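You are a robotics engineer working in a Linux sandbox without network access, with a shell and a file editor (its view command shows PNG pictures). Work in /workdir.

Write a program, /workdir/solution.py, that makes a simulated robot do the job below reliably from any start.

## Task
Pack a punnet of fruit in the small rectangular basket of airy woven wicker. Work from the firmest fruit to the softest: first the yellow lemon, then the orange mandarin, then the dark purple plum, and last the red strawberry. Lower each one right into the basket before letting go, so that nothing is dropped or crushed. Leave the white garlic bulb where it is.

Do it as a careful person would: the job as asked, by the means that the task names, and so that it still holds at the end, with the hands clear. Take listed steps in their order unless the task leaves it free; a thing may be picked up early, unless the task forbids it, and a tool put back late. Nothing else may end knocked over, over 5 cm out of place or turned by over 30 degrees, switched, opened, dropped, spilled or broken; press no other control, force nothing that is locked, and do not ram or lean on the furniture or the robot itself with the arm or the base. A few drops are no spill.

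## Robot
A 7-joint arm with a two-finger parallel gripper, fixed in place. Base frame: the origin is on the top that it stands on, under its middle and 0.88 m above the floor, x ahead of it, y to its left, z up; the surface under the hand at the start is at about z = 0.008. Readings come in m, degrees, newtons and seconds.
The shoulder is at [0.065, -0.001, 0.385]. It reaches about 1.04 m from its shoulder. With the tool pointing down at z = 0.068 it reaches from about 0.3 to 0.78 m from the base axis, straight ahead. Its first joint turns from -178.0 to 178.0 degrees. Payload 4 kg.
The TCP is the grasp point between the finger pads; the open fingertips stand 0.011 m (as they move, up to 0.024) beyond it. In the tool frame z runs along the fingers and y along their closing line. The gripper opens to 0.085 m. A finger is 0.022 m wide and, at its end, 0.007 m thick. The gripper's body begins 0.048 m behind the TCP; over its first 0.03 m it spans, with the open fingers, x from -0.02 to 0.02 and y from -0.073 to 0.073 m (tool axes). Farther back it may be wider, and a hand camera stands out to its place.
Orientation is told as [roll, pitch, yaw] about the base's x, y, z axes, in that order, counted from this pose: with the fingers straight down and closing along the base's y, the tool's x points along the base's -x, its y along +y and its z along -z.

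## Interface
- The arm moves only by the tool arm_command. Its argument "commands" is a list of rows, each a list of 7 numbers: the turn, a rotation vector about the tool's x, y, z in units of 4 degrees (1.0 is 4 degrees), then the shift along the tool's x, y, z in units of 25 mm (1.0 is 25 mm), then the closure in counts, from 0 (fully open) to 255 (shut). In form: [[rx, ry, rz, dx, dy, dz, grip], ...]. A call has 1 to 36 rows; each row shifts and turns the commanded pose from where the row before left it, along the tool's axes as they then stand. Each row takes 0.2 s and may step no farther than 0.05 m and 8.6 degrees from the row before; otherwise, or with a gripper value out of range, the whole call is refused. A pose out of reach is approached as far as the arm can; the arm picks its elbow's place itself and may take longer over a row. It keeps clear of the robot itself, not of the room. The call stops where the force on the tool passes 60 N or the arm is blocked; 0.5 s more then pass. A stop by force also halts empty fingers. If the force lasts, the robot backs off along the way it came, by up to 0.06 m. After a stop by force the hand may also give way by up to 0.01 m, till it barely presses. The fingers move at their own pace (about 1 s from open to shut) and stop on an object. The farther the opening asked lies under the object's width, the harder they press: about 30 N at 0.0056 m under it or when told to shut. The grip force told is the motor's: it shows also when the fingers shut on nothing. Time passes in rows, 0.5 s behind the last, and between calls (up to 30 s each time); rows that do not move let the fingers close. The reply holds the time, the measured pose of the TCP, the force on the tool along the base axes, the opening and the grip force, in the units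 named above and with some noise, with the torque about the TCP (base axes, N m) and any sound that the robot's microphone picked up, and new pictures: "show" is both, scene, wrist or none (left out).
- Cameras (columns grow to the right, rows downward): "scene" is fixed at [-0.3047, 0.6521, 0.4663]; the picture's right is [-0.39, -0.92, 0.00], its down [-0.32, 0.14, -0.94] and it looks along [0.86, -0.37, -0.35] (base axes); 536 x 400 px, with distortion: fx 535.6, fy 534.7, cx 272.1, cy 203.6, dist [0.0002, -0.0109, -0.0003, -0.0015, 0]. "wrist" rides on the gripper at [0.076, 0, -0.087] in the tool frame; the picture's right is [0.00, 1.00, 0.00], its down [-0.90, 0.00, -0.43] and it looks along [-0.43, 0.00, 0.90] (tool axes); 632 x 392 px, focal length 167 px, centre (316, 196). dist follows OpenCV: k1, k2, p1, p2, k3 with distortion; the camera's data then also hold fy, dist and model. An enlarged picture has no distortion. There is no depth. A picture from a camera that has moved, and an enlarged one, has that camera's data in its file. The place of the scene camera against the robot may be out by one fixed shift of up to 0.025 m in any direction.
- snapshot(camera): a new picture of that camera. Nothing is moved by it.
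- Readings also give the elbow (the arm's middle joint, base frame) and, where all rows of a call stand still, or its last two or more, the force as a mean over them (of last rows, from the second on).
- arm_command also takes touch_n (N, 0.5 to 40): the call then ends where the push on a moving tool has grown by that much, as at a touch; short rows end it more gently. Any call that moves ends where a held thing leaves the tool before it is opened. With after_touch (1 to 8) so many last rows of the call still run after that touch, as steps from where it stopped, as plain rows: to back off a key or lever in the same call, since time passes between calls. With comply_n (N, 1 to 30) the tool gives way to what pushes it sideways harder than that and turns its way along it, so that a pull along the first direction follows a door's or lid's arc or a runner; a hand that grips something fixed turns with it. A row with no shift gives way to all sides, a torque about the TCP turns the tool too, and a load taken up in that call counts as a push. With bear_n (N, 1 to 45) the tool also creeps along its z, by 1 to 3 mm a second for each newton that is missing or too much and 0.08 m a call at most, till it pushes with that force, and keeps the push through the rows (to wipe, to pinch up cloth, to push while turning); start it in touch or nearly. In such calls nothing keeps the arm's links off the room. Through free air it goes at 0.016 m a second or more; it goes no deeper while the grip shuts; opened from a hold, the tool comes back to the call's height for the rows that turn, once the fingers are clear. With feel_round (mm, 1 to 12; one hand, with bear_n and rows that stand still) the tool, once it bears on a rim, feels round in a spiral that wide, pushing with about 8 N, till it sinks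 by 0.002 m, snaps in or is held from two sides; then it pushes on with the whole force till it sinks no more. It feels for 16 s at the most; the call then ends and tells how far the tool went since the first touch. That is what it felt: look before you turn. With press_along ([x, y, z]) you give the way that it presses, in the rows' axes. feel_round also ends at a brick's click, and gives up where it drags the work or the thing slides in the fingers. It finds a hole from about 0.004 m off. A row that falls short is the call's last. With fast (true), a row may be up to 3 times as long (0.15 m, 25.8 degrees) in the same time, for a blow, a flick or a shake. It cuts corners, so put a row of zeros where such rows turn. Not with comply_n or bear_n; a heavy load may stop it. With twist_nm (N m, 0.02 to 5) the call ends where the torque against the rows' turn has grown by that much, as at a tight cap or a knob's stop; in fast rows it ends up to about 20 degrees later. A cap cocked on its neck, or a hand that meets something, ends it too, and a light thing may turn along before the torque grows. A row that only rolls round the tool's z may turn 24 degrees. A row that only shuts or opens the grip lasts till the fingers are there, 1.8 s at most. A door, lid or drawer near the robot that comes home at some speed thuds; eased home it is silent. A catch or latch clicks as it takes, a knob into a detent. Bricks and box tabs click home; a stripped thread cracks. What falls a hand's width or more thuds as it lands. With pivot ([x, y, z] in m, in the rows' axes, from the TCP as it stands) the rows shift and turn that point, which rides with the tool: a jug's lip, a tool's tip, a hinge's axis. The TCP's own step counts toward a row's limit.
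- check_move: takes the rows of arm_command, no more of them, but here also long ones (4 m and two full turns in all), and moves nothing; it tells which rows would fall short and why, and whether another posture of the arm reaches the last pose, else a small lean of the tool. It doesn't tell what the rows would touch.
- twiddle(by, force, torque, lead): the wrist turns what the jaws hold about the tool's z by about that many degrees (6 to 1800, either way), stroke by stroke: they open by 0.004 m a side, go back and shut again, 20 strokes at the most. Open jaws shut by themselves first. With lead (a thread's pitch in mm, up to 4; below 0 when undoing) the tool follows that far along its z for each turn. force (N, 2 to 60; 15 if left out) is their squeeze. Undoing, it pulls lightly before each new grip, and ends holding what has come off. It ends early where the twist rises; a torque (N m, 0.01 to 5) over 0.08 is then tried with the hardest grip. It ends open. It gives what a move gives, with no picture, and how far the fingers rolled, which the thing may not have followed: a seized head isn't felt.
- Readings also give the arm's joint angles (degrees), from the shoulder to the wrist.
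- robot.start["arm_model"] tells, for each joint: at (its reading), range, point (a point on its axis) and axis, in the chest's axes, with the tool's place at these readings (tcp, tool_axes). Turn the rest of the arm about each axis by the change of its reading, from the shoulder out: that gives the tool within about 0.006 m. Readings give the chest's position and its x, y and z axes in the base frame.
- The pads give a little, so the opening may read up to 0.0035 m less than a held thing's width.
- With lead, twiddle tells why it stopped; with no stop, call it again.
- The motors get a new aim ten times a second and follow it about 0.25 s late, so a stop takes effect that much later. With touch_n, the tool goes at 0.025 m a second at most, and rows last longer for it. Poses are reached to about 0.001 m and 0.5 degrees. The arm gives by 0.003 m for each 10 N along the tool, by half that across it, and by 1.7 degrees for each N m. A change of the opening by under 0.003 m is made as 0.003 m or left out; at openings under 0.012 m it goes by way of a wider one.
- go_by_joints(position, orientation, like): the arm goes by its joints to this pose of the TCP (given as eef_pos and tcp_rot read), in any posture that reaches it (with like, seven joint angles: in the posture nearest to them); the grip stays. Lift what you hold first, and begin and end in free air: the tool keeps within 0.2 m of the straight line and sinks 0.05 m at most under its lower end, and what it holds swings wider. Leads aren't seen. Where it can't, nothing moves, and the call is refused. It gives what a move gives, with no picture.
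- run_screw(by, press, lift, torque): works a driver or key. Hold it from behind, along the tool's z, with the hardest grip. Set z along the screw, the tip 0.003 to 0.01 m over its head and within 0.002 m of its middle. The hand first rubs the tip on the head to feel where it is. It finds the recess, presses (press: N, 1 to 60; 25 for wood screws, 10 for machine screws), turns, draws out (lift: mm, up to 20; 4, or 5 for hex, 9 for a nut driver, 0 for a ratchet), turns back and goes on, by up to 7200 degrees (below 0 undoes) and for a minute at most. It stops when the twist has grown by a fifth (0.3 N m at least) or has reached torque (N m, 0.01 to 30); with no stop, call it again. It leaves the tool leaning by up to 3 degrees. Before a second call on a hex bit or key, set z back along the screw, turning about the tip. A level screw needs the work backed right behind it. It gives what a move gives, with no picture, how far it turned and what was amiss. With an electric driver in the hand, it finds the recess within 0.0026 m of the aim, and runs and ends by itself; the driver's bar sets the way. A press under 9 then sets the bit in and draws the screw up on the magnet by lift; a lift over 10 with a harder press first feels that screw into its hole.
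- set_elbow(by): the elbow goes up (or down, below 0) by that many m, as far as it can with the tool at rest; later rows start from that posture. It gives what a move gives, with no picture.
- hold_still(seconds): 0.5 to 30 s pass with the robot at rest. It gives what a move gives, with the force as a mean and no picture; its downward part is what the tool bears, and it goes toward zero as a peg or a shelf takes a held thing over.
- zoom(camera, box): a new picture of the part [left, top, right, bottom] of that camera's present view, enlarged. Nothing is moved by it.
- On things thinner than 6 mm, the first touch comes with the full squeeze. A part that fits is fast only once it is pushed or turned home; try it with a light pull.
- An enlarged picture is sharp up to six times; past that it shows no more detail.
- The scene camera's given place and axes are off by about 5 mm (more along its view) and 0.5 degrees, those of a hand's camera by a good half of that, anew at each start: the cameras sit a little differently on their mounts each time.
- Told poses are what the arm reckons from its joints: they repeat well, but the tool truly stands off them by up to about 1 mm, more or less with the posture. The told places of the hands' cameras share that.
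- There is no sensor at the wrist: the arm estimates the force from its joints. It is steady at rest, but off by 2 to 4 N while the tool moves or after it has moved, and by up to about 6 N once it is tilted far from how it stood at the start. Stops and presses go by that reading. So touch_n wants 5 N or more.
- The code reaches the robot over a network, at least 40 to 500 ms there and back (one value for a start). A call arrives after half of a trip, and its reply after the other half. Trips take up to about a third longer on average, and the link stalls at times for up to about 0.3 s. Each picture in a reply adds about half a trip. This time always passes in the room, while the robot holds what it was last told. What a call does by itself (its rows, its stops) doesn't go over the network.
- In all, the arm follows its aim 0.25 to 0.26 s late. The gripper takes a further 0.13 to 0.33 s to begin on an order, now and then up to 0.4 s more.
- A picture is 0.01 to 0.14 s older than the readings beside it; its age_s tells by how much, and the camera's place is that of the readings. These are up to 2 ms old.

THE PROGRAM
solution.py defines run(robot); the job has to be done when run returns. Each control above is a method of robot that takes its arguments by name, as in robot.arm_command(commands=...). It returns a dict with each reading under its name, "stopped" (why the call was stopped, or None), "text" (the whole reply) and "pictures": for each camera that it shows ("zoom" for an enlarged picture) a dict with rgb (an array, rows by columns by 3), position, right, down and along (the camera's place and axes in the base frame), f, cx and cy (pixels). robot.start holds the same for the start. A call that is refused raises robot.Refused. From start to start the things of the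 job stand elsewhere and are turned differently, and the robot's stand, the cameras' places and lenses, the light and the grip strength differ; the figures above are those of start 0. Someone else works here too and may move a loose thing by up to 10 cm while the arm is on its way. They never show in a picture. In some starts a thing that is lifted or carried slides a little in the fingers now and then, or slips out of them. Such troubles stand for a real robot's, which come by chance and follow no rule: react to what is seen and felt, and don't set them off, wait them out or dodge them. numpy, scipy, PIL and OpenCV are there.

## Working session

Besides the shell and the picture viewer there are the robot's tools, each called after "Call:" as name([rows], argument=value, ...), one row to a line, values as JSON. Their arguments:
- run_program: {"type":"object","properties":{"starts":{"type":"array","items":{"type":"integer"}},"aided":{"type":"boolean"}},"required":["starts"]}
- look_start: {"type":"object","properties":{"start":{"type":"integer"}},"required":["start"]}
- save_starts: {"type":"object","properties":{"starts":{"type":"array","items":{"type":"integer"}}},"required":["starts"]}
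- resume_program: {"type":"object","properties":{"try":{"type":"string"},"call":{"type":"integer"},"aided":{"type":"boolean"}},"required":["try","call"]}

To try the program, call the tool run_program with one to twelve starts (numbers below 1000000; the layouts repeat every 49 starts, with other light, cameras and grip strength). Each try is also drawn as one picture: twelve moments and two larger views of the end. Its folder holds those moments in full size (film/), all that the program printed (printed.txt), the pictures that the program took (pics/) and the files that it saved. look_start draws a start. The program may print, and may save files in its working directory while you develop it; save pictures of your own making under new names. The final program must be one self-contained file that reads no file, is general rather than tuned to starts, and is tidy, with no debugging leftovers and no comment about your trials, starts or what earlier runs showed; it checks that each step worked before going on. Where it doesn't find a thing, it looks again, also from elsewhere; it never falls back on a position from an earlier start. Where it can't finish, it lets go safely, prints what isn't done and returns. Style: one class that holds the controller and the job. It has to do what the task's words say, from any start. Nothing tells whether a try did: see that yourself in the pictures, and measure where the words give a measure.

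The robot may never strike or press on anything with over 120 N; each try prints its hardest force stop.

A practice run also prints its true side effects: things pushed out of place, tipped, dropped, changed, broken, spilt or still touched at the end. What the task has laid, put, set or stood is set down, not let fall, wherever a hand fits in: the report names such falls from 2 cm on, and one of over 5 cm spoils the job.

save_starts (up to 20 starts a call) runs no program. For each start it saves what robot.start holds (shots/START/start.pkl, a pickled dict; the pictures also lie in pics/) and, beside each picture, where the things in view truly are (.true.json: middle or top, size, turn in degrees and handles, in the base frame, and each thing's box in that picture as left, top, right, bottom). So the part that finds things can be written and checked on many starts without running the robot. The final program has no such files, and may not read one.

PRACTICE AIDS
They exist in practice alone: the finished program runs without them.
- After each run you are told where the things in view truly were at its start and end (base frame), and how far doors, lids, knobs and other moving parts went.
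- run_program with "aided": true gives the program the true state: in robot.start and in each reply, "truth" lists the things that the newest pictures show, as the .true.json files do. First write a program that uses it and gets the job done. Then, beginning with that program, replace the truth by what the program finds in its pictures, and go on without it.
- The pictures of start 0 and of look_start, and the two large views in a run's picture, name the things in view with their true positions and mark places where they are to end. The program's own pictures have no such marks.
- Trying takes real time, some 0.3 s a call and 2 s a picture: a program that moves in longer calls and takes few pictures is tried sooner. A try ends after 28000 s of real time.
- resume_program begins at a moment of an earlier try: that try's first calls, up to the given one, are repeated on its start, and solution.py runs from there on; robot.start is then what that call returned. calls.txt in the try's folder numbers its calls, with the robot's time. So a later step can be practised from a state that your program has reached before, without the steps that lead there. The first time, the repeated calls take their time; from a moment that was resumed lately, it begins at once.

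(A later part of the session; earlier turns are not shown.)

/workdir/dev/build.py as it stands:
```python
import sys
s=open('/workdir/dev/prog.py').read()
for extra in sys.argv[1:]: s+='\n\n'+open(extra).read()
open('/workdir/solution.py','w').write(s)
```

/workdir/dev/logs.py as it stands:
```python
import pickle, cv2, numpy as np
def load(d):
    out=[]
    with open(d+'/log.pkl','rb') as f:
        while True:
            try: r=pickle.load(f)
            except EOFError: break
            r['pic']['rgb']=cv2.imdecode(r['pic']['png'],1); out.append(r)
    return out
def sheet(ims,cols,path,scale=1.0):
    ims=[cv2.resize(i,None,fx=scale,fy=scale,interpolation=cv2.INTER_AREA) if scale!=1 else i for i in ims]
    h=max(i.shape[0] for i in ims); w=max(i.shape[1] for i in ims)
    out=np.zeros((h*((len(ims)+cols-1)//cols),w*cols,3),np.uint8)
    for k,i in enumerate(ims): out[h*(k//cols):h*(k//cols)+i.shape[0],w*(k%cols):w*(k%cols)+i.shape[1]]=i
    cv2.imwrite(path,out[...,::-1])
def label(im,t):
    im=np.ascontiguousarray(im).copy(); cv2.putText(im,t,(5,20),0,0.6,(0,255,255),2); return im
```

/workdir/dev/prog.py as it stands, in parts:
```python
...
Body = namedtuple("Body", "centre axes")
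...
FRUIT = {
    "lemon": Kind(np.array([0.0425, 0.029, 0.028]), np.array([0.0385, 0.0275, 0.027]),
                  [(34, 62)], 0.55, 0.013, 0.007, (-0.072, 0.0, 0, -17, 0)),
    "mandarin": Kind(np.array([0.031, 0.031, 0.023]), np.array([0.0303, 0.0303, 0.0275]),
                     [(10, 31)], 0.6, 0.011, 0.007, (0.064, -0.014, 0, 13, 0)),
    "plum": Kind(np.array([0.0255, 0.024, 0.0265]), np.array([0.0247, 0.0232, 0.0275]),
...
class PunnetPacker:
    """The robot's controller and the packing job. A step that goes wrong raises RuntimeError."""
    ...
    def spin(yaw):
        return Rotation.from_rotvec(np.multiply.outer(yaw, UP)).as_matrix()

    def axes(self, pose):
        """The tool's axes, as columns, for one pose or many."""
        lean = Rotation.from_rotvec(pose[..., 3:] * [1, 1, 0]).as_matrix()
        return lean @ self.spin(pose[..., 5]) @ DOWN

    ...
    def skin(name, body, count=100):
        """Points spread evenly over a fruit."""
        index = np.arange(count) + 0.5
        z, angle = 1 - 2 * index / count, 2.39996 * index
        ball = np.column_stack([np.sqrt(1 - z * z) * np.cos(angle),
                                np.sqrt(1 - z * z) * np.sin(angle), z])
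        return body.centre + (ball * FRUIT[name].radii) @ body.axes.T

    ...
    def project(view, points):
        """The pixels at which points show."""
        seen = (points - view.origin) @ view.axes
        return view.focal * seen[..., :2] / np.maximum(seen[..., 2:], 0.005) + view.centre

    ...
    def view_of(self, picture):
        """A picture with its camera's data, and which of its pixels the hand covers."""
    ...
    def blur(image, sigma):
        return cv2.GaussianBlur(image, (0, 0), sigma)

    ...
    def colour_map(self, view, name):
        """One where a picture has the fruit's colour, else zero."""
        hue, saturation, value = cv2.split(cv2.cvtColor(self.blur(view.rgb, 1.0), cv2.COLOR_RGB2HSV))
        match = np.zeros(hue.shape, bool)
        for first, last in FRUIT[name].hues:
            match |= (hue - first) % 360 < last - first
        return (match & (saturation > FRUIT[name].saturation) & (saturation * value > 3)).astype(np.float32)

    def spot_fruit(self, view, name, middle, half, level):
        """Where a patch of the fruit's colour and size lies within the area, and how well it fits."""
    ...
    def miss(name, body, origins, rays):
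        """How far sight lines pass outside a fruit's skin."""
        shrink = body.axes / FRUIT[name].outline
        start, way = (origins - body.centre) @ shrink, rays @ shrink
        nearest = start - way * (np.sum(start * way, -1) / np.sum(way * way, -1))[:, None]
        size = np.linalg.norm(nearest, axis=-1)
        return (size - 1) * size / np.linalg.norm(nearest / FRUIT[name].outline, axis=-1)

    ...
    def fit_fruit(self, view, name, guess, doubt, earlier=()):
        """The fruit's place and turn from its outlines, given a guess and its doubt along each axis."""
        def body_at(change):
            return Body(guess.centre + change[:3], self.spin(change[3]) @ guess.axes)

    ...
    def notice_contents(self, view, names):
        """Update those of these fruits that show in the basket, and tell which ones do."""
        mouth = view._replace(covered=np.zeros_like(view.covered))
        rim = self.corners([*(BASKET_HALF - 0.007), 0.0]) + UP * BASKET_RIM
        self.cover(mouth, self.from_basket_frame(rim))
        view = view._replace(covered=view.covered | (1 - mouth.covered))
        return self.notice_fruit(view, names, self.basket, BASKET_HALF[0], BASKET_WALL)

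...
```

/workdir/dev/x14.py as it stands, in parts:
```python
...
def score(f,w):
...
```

View /workdir/runs/023_start62/film.png

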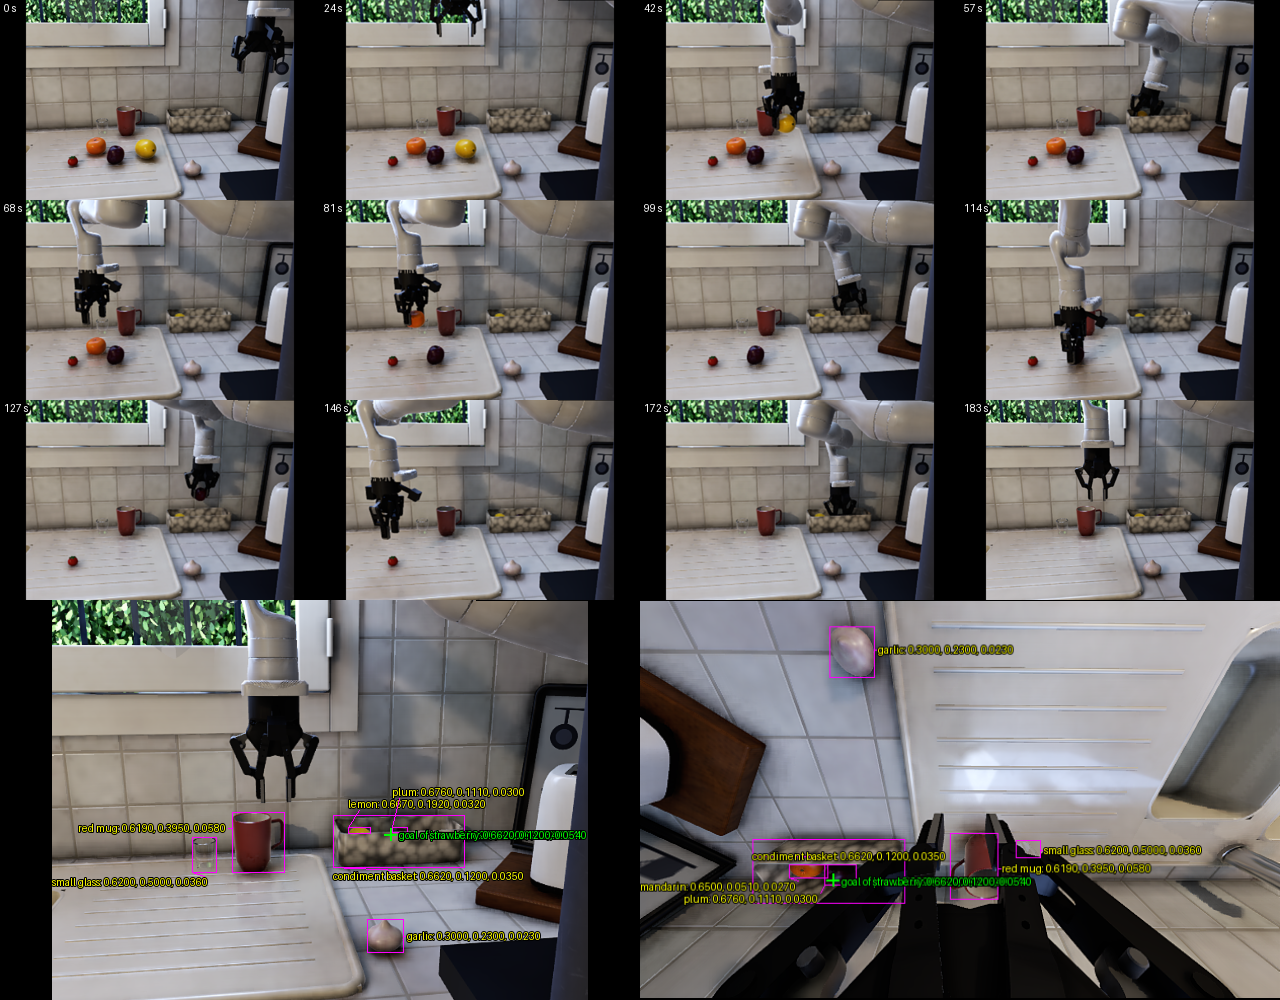

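```bash
cd /workdir; cat > dev/off.py <<'E'
import sys,glob,pickle,types,time; sys.path.insert(0,'/workdir/dev')
from logs import *
src=open('/workdir/dev/prog.py').read()
M=types.ModuleType('sol'); exec(compile(src,'/workdir/dev/prog.py','exec'),M.__dict__)
dirs=sorted(glob.glob('/workdir/runs/022_*')+glob.glob('/workdir/runs/011_*')+['/workdir/runs/009_start0'])
class Fake:
    Refused=ValueError
    def __init__(s,start): s.start=start
    def zoom(s,**k): return {'pictures':{'zoom':s.pic}}
    def snapshot(s,**k): return {'pictures':{'wrist':s.pic}}
ST=pickle.load(open('/workdir/shots/0/start.pkl','rb'))
def packer(L=None):
    P=M.PunnetPacker(Fake(ST)); return P
def at(P,r):
    P.state=r['state']; P.robot.pic=r['pic']; P.held=r['held']; P.opening=r['opening']
    P.in_hand=r['in_hand'] and M.Body(*r['in_hand'])
    if 'mount' in r:
        P.mount_error=r['mount'].copy(); P.basket=r['basket']; P.fruit={k:M.Body(*v) for k,v in r['fruit'].items()}; P.packed=list(r['packed'])
    return P.view_of(r['pic'])
def truth(r): return {t['name']:t for t in r['truth']}
def yaw(b): return np.degrees(np.arctan2(b.axes[1,0],b.axes[0,0]))
def w90(a): return (a+90)%180-90
def gam(a): return (255*(np.clip(a,0,255)/255.)**.55).astype(np.uint8)
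np.set_printoptions(suppress=True,linewidth=200,precision=1)
E
cat > dev/x16.py <<'E'
from off import *
L=load('/workdir/runs/023_start62'); P=packer()
r=[r for r in L if r['tag']=='sight_basket'][2]; v=at(P,r)
c=P.colour_map(v,'lemon'); print(P.notice_contents(v,['lemon']),P.fruit['lemon'],truth(r)['lemon'])
im=gam(v.rgb)
for q in P.project(v,P.skin('lemon',P.fruit['lemon'],200)): cv2.circle(im,tuple(q.astype(int)),1,(255,0,0),-1)
h=cv2.cvtColor(P.blur(v.rgb,1),cv2.COLOR_RGB2HSV)
q=P.project(v,np.array(truth(r)['lemon']['centre'])).astype(int); print(h[q[1]-40:q[1]+41:20,q[0]-20:q[0]+21:20].reshape(-1,3).T)
sheet([v.rgb.astype(np.uint8),im,np.dstack([c*255]*3).astype(np.uint8)],3,'/workdir/pics/m.png')
E
python3 dev/x16.py
```

```text
['lemon'] Body(centre=array([0.7, 0.2, 0. ]), axes=array([[-0.3, -1. ,  0. ],
       [ 1. , -0.3,  0. ],
       [ 0. ,  0. ,  1. ]])) {'name': 'lemon', 'centre': [0.667, 0.192, 0.032], 'size': [0.085, 0.058, 0.056], 'yaw': 8.0, 'tilt': 11, 'foot_top_z': [-0.004, 0.069]}
[[ 45.1  42.3  51.6  43.4  48.5  48.3  46.6  48.   49.6  48.   49.4  49.7  45.8  48.7  46.4]
 [  0.5   0.9   0.6   1.    1.    0.8   1.    1.    0.6   1.    0.9   0.9   1.    0.9   0.8]
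 [  2.5  26.   46.1  34.5  86.3 111.5  89.  156.7 189.7 112.  163.9 181.3  90.8 156.3 132.5]]
```

View /workdir/pics/m.png

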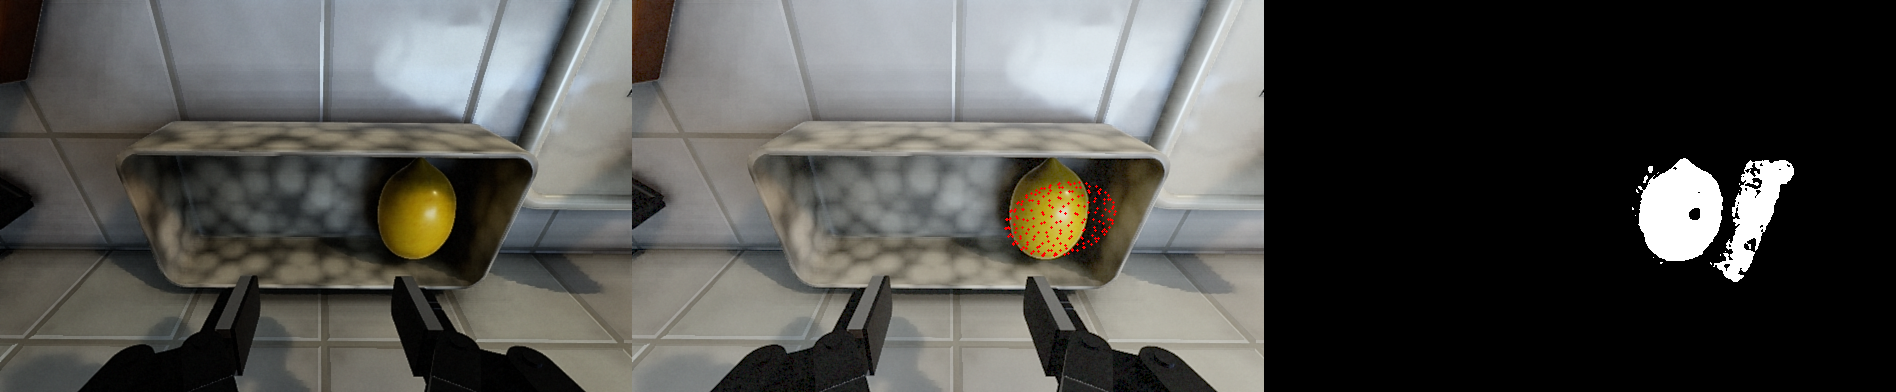

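```bash
cd /workdir; cat > dev/ed.py <<'E'
P='/workdir/dev/prog.py'
class Ed:
    def __init__(s): s.t=open(P).read()
    def rep(s,a,b):
        assert s.t.count(a)==1,(s.t.count(a),a); s.t=s.t.replace(a,b)
    def between(s,a,b,new):
        assert s.t.count(a)==1,a
        i=s.t.index(a); j=s.t.index(b,i+1); s.t=s.t[:i]+new+s.t[j:]
    def save(s): open(P,'w').write(s.t)
E
python3 - <<'E'
import sys; sys.path.insert(0,'dev')
from ed import Ed
e=Ed()
e.rep("# hues: ranges of its colours (deg), which have at least that saturation;","# hues: ranges of its colours (deg), with their least saturation and their chroma in the shade;")
e.rep("hues saturation depth","hues saturation chroma depth")
e.rep("0.55, 0.013","0.55, 70, 0.013"); e.rep("0.6, 0.011","0.6, 50, 0.011"); e.rep("0.35, 0.013","0.35, 5, 0.013"); e.rep("0.5, 0.009","0.5, 10, 0.009")
e.between("    def colour_map","    def spot_fruit",'''    def colour_map(self, view, name):
        """From zero to one, how much each pixel has the fruit's colour."""
        kind = FRUIT[name]
        hue, saturation, value = cv2.split(cv2.cvtColor(self.blur(view.rgb, 1.0), cv2.COLOR_RGB2HSV))
        match = np.any([(hue - first) % 360 < last - first for first, last in kind.hues], axis=0)
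        return (match & (saturation > kind.saturation)) * np.minimum(saturation * value / kind.chroma, 1)

''')
e.between("        near = np.linalg.norm(grid - grid[best]","    @staticmethod\n    def miss","        return grid[best], score[best]\n\n")
e.rep('''        close = np.abs(self.miss(name, body_at(change), outline[:, :3], outline[:, 3:6])) < 0.002
        return body_at(change), outline, np.mean(close * outline[:, 6])''','''        misses = self.miss(name, body_at(change), outline[:, :3], outline[:, 3:6])
        return body_at(change), outline, np.mean(outline[:, 6] / (1 + (misses / 0.002) ** 4))''')
e.rep('''        guess, colour = self.spot_fruit(view, name, middle, half, level)
        if colour < 0.2:
            return None
        body, _, sharpness = self.fit_fruit(view, name, guess, [0.02, 0.02, 0.0003])
''','''        centre, colour = self.spot_fruit(view, name, middle, half, level)
        if colour < 0.2:
            return None
        fits = [self.fit_fruit(view, name, Body(centre, self.spin(heading)), RESTING)
                for heading in np.radians([0, 60, 120])]
        body, _, sharpness = max(fits, key=lambda fit: fit[2])
''')
e.rep("body, [0.02, 0.02, 0.0003], outlines","body, RESTING, outlines")
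e.rep("MAX_OPENING = 0.085\n","RESTING = [0.02, 0.02, 0.0003]  # the doubt about the place of a fruit that lies at a known level\nMAX_OPENING = 0.085\n")
e.save()
E
python3 dev/x16.py | head -3; python3 dev/build.py dev/probe.py
```

```text
['lemon'] Body(centre=array([0.7, 0.2, 0. ]), axes=array([[ 1. , -0.1,  0. ],
       [ 0.1,  1. ,  0. ],
       [ 0. ,  0. ,  1. ]])) {'name': 'lemon', 'centre': [0.667, 0.192, 0.032], 'size': [0.085, 0.058, 0.056], 'yaw': 8.0, 'tilt': 11, 'foot_top_z': [-0.004, 0.069]}
```

Call:
run_program(starts=[50,51,52,53,55,56,58,59,60,63,64,65], aided=true)

```text
start 50: the program ran to its end; ended at 224 s after 138 calls; force stops 0; side effects: none; picture: runs/024_start50/film.png
truly, at the start (base frame, m): lemon middle [0.331, 0.469, 0.036], turned 3.0 degrees; condiment basket middle [0.662, 0.12, 0.035], turned -90.0 degrees; mandarin middle [0.244, 0.639, 0.031], turned 114.0 degrees; plum middle [0.356, 0.326, 0.035], turned -63.0 degrees; strawberry middle [0.484, 0.678, 0.021], turned 30.0 degrees; toaster lever middle [0.359, -0.187, 0.157], slid to -0.0 (shut 0.0, open 0.076); toaster middle [0.379, -0.163, 0.125], turned -40.0 degrees; garlic middle [0.3, 0.23, 0.023], turned -90.0 degrees; toaster board middle [0.365, -0.18, 0.015], turned -130.0 degrees
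truly, at the end (base frame, m): lemon middle [0.664, 0.049, 0.033], turned -176.0 degrees; condiment basket middle [0.662, 0.12, 0.035], turned -90.0 degrees; mandarin middle [0.647, 0.187, 0.027], turned 33.0 degrees; plum middle [0.687, 0.126, 0.031], turned -177.0 degrees; strawberry middle [0.641, 0.12, 0.017], turned 164.0 degrees; red mug middle [0.619, 0.395, 0.058], turned -60.0 degrees; small glass middle [0.62, 0.5, 0.036], turned -90.0 degrees; garlic middle [0.3, 0.23, 0.023], turned -90.0 degrees
truly, parts that move: toaster lever slides from 0 (shut) to 76 (open) mm: -0 at the start, -0 to -0 on the way, -0 at the end; tap spout turns from -10 (shut) to 70 (open) degrees: 0 at the start, 0 to 0 on the way, 0 at the end
strawberry: the strawberry is not where it was
slid strawberry 4.0 [-0.2, -0.4, 4.6]
All four fruits are in the basket.

start 51: the program ran to its end; ended at 213 s after 119 calls; force stops 0; side effects: none; picture: runs/024_start51/film.png
truly, at the start (base frame, m): lemon middle [0.243, 0.49, 0.036], turned 72.0 degrees; condiment basket middle [0.541, 0.145, 0.035], turned 5.0 degrees; mandarin middle [0.427, 0.614, 0.031], turned 161.0 degrees; plum middle [0.403, 0.524, 0.035], turned -153.0 degrees; strawberry middle [0.304, 0.357, 0.021], turned -94.0 degrees; toaster middle [0.379, -0.163, 0.125], turned -40.0 degrees; garlic middle [0.3, 0.23, 0.023], turned -90.0 degrees; toaster board middle [0.365, -0.18, 0.015], turned -130.0 degrees
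truly, at the end (base frame, m): lemon middle [0.609, 0.149, 0.033], turned -83.0 degrees; condiment basket middle [0.541, 0.145, 0.035], turned 5.0 degrees; mandarin middle [0.472, 0.154, 0.027], turned 23.0 degrees; plum middle [0.538, 0.124, 0.031], turned 125.0 degrees; strawberry middle [0.542, 0.169, 0.017], turned -114.0 degrees; red mug middle [0.619, 0.395, 0.058], turned -60.0 degrees; garlic middle [0.3, 0.23, 0.023], turned -90.0 degrees; small glass middle [0.62, 0.5, 0.036], turned -90.0 degrees
All four fruits are in the basket.

start 52: the program ran to its end; ended at 238 s after 130 calls; force stops 0; side effects: none; picture: runs/024_start52/film.png
truly, at the start (base frame, m): lemon middle [0.408, 0.467, 0.036], turned -58.0 degrees; condiment basket middle [0.528, 0.171, 0.035], turned -28.0 degrees; mandarin middle [0.578, 0.671, 0.031], turned 12.0 degrees; plum middle [0.291, 0.474, 0.035], turned -45.0 degrees; strawberry middle [0.32, 0.405, 0.021], turned -41.0 degrees; garlic middle [0.3, 0.23, 0.023], turned -90.0 degrees; red mug middle [0.619, 0.395, 0.058], turned -60.0 degrees
truly, at the end (base frame, m): lemon middle [0.59, 0.138, 0.033], turned -115.0 degrees; condiment basket middle [0.528, 0.171, 0.035], turned -27.0 degrees; mandarin middle [0.455, 0.186, 0.028], turned -1.0 degrees; plum middle [0.535, 0.192, 0.031], turned -137.0 degrees; strawberry middle [0.516, 0.15, 0.017], turned -70.0 degrees; red mug middle [0.619, 0.395, 0.058], turned -60.0 degrees; garlic middle [0.3, 0.23, 0.023], turned -90.0 degrees; small glass middle [0.62, 0.5, 0.036], turned -90.0 degrees
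truly, parts that move: tap lever turns from 0 (shut) to 28 (open) degrees: -0 at the start, -0 to -0 on the way, -0 at the end; tap spout turns from -10 (shut) to 70 (open) degrees: 0 at the start, 0 to 0 on the way, 0 at the end
strawberry: the strawberry is not where it was
All four fruits are in the basket.

start 53: the program ran to its end; ended at 179 s after 116 calls; force stops 0; side effects: none; picture: runs/024_start53/film.png
truly, at the start (base frame, m): lemon middle [0.509, 0.359, 0.036], turned -98.0 degrees; condiment basket middle [0.574, 0.15, 0.035], turned -170.0 degrees; mandarin middle [0.432, 0.608, 0.031], turned -128.0 degrees; plum middle [0.258, 0.417, 0.035], turned -33.0 degrees; strawberry middle [0.41, 0.348, 0.021], turned -39.0 degrees; toaster middle [0.379, -0.163, 0.125], turned -40.0 degrees; garlic middle [0.3, 0.23, 0.023], turned -90.0 degrees; toaster board middle [0.365, -0.18, 0.015], turned -130.0 degrees; large serving tray middle [0.534, -0.334, 0.175], turned -135.0 degrees
truly, at the end (base frame, m): lemon middle [0.643, 0.157, 0.033], turned -78.0 degrees; condiment basket middle [0.574, 0.15, 0.035], turned -170.0 degrees; mandarin middle [0.507, 0.152, 0.027], turned 165.0 degrees; plum middle [0.575, 0.127, 0.031], turned -94.0 degrees; strawberry middle [0.577, 0.175, 0.017], turned -48.0 degrees; red mug middle [0.619, 0.395, 0.058], turned -60.0 degrees; garlic middle [0.3, 0.23, 0.023], turned -90.0 degrees; small glass middle [0.62, 0.5, 0.036], turned -90.0 degrees
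All four fruits are in the basket.

start 55: the program ran to its end; ended at 164 s after 120 calls; force stops 0; side effects: none; picture: runs/024_start55/film.png
truly, at the start (base frame, m): lemon middle [0.4, 0.445, 0.036], turned -64.0 degrees; condiment basket middle [0.535, 0.153, 0.035], turned 169.0 degrees; mandarin middle [0.293, 0.632, 0.031], turned 108.0 degrees; plum middle [0.256, 0.542, 0.035], turned -132.0 degrees; strawberry middle [0.255, 0.456, 0.021], turned 68.0 degrees; toaster lever middle [0.359, -0.187, 0.157], slid to -0.0 (shut 0.0, open 0.076); garlic middle [0.3, 0.23, 0.023], turned -90.0 degrees; toaster middle [0.379, -0.163, 0.125], turned -40.0 degrees; toaster board middle [0.365, -0.18, 0.015], turned -130.0 degrees
truly, at the end (base frame, m): lemon middle [0.608, 0.136, 0.032], turned -101.0 degrees; condiment basket middle [0.535, 0.153, 0.035], turned 169.0 degrees; mandarin middle [0.467, 0.151, 0.027], turned 40.0 degrees; plum middle [0.535, 0.175, 0.031], turned 96.0 degrees; strawberry middle [0.532, 0.126, 0.017], turned 29.0 degrees; red mug middle [0.619, 0.395, 0.058], turned -60.0 degrees; garlic middle [0.3, 0.23, 0.023], turned -90.0 degrees; small glass middle [0.62, 0.5, 0.036], turned -90.0 degrees
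truly, parts that move: toaster lever slides from 0 (shut) to 76 (open) mm: -0 at the start, -0 to -0 on the way, -0 at the end
slid strawberry 3.7 [-0.1, 0.6, -3.2]
All four fruits are in the basket.

start 56: the program ran to its end; ended at 195 s after 123 calls; force stops 0; side effects: none; picture: runs/024_start56/film.png
truly, at the start (base frame, m): lemon middle [0.249, 0.421, 0.036], turned 26.0 degrees; condiment basket middle [0.596, 0.178, 0.035], turned 159.0 degrees; mandarin middle [0.486, 0.668, 0.031], turned 77.0 degrees; plum middle [0.379, 0.345, 0.035], turned 72.0 degrees; strawberry middle [0.499, 0.493, 0.021], turned 78.0 degrees; red mug middle [0.619, 0.395, 0.058], turned -60.0 degrees; garlic middle [0.3, 0.23, 0.023], turned -90.0 degrees; small glass middle [0.62, 0.5, 0.036], turned -90.0 degrees
truly, at the end (base frame, m): lemon middle [0.658, 0.151, 0.033], turned -107.0 degrees; condiment basket middle [0.596, 0.178, 0.035], turned 159.0 degrees; mandarin middle [0.528, 0.195, 0.027], turned -94.0 degrees; plum middle [0.6, 0.203, 0.031], turned 90.0 degrees; strawberry middle [0.584, 0.158, 0.017], turned 48.0 degrees; red mug middle [0.619, 0.395, 0.058], turned -60.0 degrees; garlic middle [0.3, 0.23, 0.023], turned -90.0 degrees; small glass middle [0.62, 0.5, 0.036], turned -90.0 degrees
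All four fruits are in the basket.

start 58: the program ran to its end; ended at 181 s after 117 calls; force stops 0; side effects: none; picture: runs/024_start58/film.png
truly, at the start (base frame, m): lemon middle [0.46, 0.356, 0.036], turned 174.0 degrees; condiment basket middle [0.541, 0.184, 0.035], turned 3.0 degrees; mandarin middle [0.244, 0.548, 0.031], turned 165.0 degrees; plum middle [0.28, 0.387, 0.035], turned 139.0 degrees; strawberry middle [0.376, 0.547, 0.021], turned -72.0 degrees; garlic middle [0.3, 0.23, 0.023], turned -90.0 degrees
truly, at the end (base frame, m): lemon middle [0.606, 0.186, 0.032], turned 97.0 degrees; condiment basket middle [0.541, 0.184, 0.035], turned 3.0 degrees; mandarin middle [0.472, 0.195, 0.027], turned 115.0 degrees; plum middle [0.537, 0.163, 0.031], turned 129.0 degrees; strawberry middle [0.539, 0.207, 0.017], turned -113.0 degrees; red mug middle [0.619, 0.395, 0.058], turned -60.0 degrees; garlic middle [0.3, 0.23, 0.023], turned -90.0 degrees; small glass middle [0.62, 0.5, 0.036], turned -90.0 degrees
All four fruits are in the basket.

start 59: the program ran to its end; ended at 173 s after 122 calls; force stops 0; side effects: none; picture: runs/024_start59/film.png
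truly, at the start (base frame, m): lemon middle [0.375, 0.325, 0.036], turned 29.0 degrees; condiment basket middle [0.593, 0.175, 0.035], turned -27.0 degrees; mandarin middle [0.289, 0.547, 0.031], turned -167.0 degrees; plum middle [0.274, 0.411, 0.035], turned 145.0 degrees; strawberry middle [0.39, 0.486, 0.021], turned -28.0 degrees; garlic middle [0.3, 0.23, 0.023], turned -90.0 degrees; red mug middle [0.619, 0.395, 0.058], turned -60.0 degrees; small glass middle [0.62, 0.5, 0.036], turned -90.0 degrees
truly, at the end (base frame, m): lemon middle [0.656, 0.14, 0.033], turned -114.0 degrees; condiment basket middle [0.593, 0.175, 0.035], turned -27.0 degrees; mandarin middle [0.53, 0.191, 0.027], turned 151.0 degrees; plum middle [0.603, 0.196, 0.031], turned 70.0 degrees; strawberry middle [0.588, 0.149, 0.017], turned -57.0 degrees; red mug middle [0.619, 0.395, 0.058], turned -60.0 degrees; garlic middle [0.3, 0.23, 0.023], turned -90.0 degrees; small glass middle [0.62, 0.5, 0.036], turned -90.0 degrees
slid strawberry 3.7 [0.7, 2.6, -3.0]
All four fruits are in the basket.

start 60: the program ran to its end; ended at 205 s after 125 calls; force stops 0; side effects: none; picture: runs/024_start60/film.png
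truly, at the start (base frame, m): lemon middle [0.486, 0.376, 0.036], turned -24.0 degrees; condiment basket middle [0.593, 0.187, 0.035], turned 9.0 degrees; mandarin middle [0.256, 0.557, 0.031], turned 74.0 degrees; plum middle [0.472, 0.521, 0.035], turned -62.0 degrees; strawberry middle [0.364, 0.649, 0.021], turned -149.0 degrees; garlic middle [0.3, 0.23, 0.023], turned -90.0 degrees
truly, at the end (base frame, m): lemon middle [0.664, 0.195, 0.033], turned -79.0 degrees; condiment basket middle [0.593, 0.187, 0.035], turned 9.0 degrees; mandarin middle [0.525, 0.189, 0.027], turned 37.0 degrees; plum middle [0.593, 0.164, 0.031], turned -80.0 degrees; strawberry middle [0.592, 0.213, 0.017], turned 64.0 degrees; red mug middle [0.619, 0.395, 0.058], turned -60.0 degrees; garlic middle [0.3, 0.23, 0.023], turned -90.0 degrees; small glass middle [0.62, 0.5, 0.036], turned -90.0 degrees
truly, parts that move: tap lever turns from 0 (shut) to 28 (open) degrees: -0 at the start, -0 to -0 on the way, -0 at the end; tap spout turns from -10 (shut) to 70 (open) degrees: 0 at the start, 0 to 0 on the way, 0 at the end
strawberry: the strawberry has moved
All four fruits are in the basket.

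start 63: the program ran to its end; ended at 163 s after 122 calls; force stops 0; side effects: none; picture: runs/024_start63/film.png
truly, at the start (base frame, m): lemon middle [0.468, 0.399, 0.036], turned 53.0 degrees; condiment basket middle [0.558, 0.179, 0.035], turned 9.0 degrees; mandarin middle [0.435, 0.567, 0.031], turned 129.0 degrees; plum middle [0.266, 0.533, 0.035], turned -41.0 degrees; strawberry middle [0.373, 0.677, 0.021], turned -4.0 degrees; garlic middle [0.3, 0.23, 0.023], turned -90.0 degrees
truly, at the end (base frame, m): lemon middle [0.626, 0.188, 0.033], turned -78.0 degrees; condiment basket middle [0.558, 0.179, 0.035], turned 9.0 degrees; mandarin middle [0.49, 0.181, 0.027], turned 83.0 degrees; plum middle [0.557, 0.16, 0.031], turned -68.0 degrees; strawberry middle [0.558, 0.209, 0.017], turned -154.0 degrees; red mug middle [0.619, 0.395, 0.058], turned -60.0 degrees; small glass middle [0.62, 0.5, 0.036], turned -90.0 degrees; garlic middle [0.3, 0.23, 0.023], turned -90.0 degrees
All four fruits are in the basket.

start 64: the program ran to its end; ended at 221 s after 133 calls; force stops 0; side effects: none; picture: runs/024_start64/film.png
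truly, at the start (base frame, m): lemon middle [0.459, 0.482, 0.036], turned -56.0 degrees; condiment basket middle [0.662, 0.12, 0.035], turned -90.0 degrees; mandarin middle [0.377, 0.678, 0.031], turned 93.0 degrees; plum middle [0.251, 0.451, 0.035], turned 125.0 degrees; strawberry middle [0.382, 0.533, 0.021], turned -106.0 degrees; garlic middle [0.3, 0.23, 0.023], turned -90.0 degrees
truly, at the end (base frame, m): lemon middle [0.664, 0.053, 0.033], turned -176.0 degrees; condiment basket middle [0.662, 0.12, 0.035], turned -90.0 degrees; mandarin middle [0.648, 0.188, 0.027], turned 11.0 degrees; plum middle [0.677, 0.13, 0.03], turned 7.0 degrees; strawberry middle [0.631, 0.118, 0.017], turned -166.0 degrees; red mug middle [0.619, 0.395, 0.058], turned -60.0 degrees; garlic middle [0.3, 0.23, 0.023], turned -90.0 degrees; small glass middle [0.62, 0.5, 0.036], turned -90.0 degrees
truly, parts that move: tap lever turns from 0 (shut) to 28 (open) degrees: -0 at the start, -0 to -0 on the way, -0 at the end
unseen {'strawberry'} None
All four fruits are in the basket.

start 65: the program ran to its end; ended at 191 s after 131 calls; force stops 0; side effects: none; picture: runs/024_start65/film.png
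truly, at the start (base frame, m): lemon middle [0.441, 0.48, 0.036], turned 14.0 degrees; condiment basket middle [0.662, 0.12, 0.035], turned -90.0 degrees; mandarin middle [0.503, 0.649, 0.031], turned 108.0 degrees; plum middle [0.25, 0.578, 0.035], turned 160.0 degrees; strawberry middle [0.259, 0.41, 0.021], turned 130.0 degrees
truly, at the end (base frame, m): lemon middle [0.662, 0.05, 0.033], turned -177.0 degrees; condiment basket middle [0.662, 0.12, 0.035], turned -90.0 degrees; mandarin middle [0.645, 0.192, 0.027], turned 39.0 degrees; plum middle [0.674, 0.129, 0.03], turned 15.0 degrees; strawberry middle [0.63, 0.122, 0.017], turned 101.0 degrees; red mug middle [0.619, 0.395, 0.058], turned -60.0 degrees; garlic middle [0.3, 0.23, 0.023], turned -90.0 degrees; small glass middle [0.62, 0.5, 0.036], turned -90.0 degrees
unseen {'strawberry'} None
All four fruits are in the basket.
```

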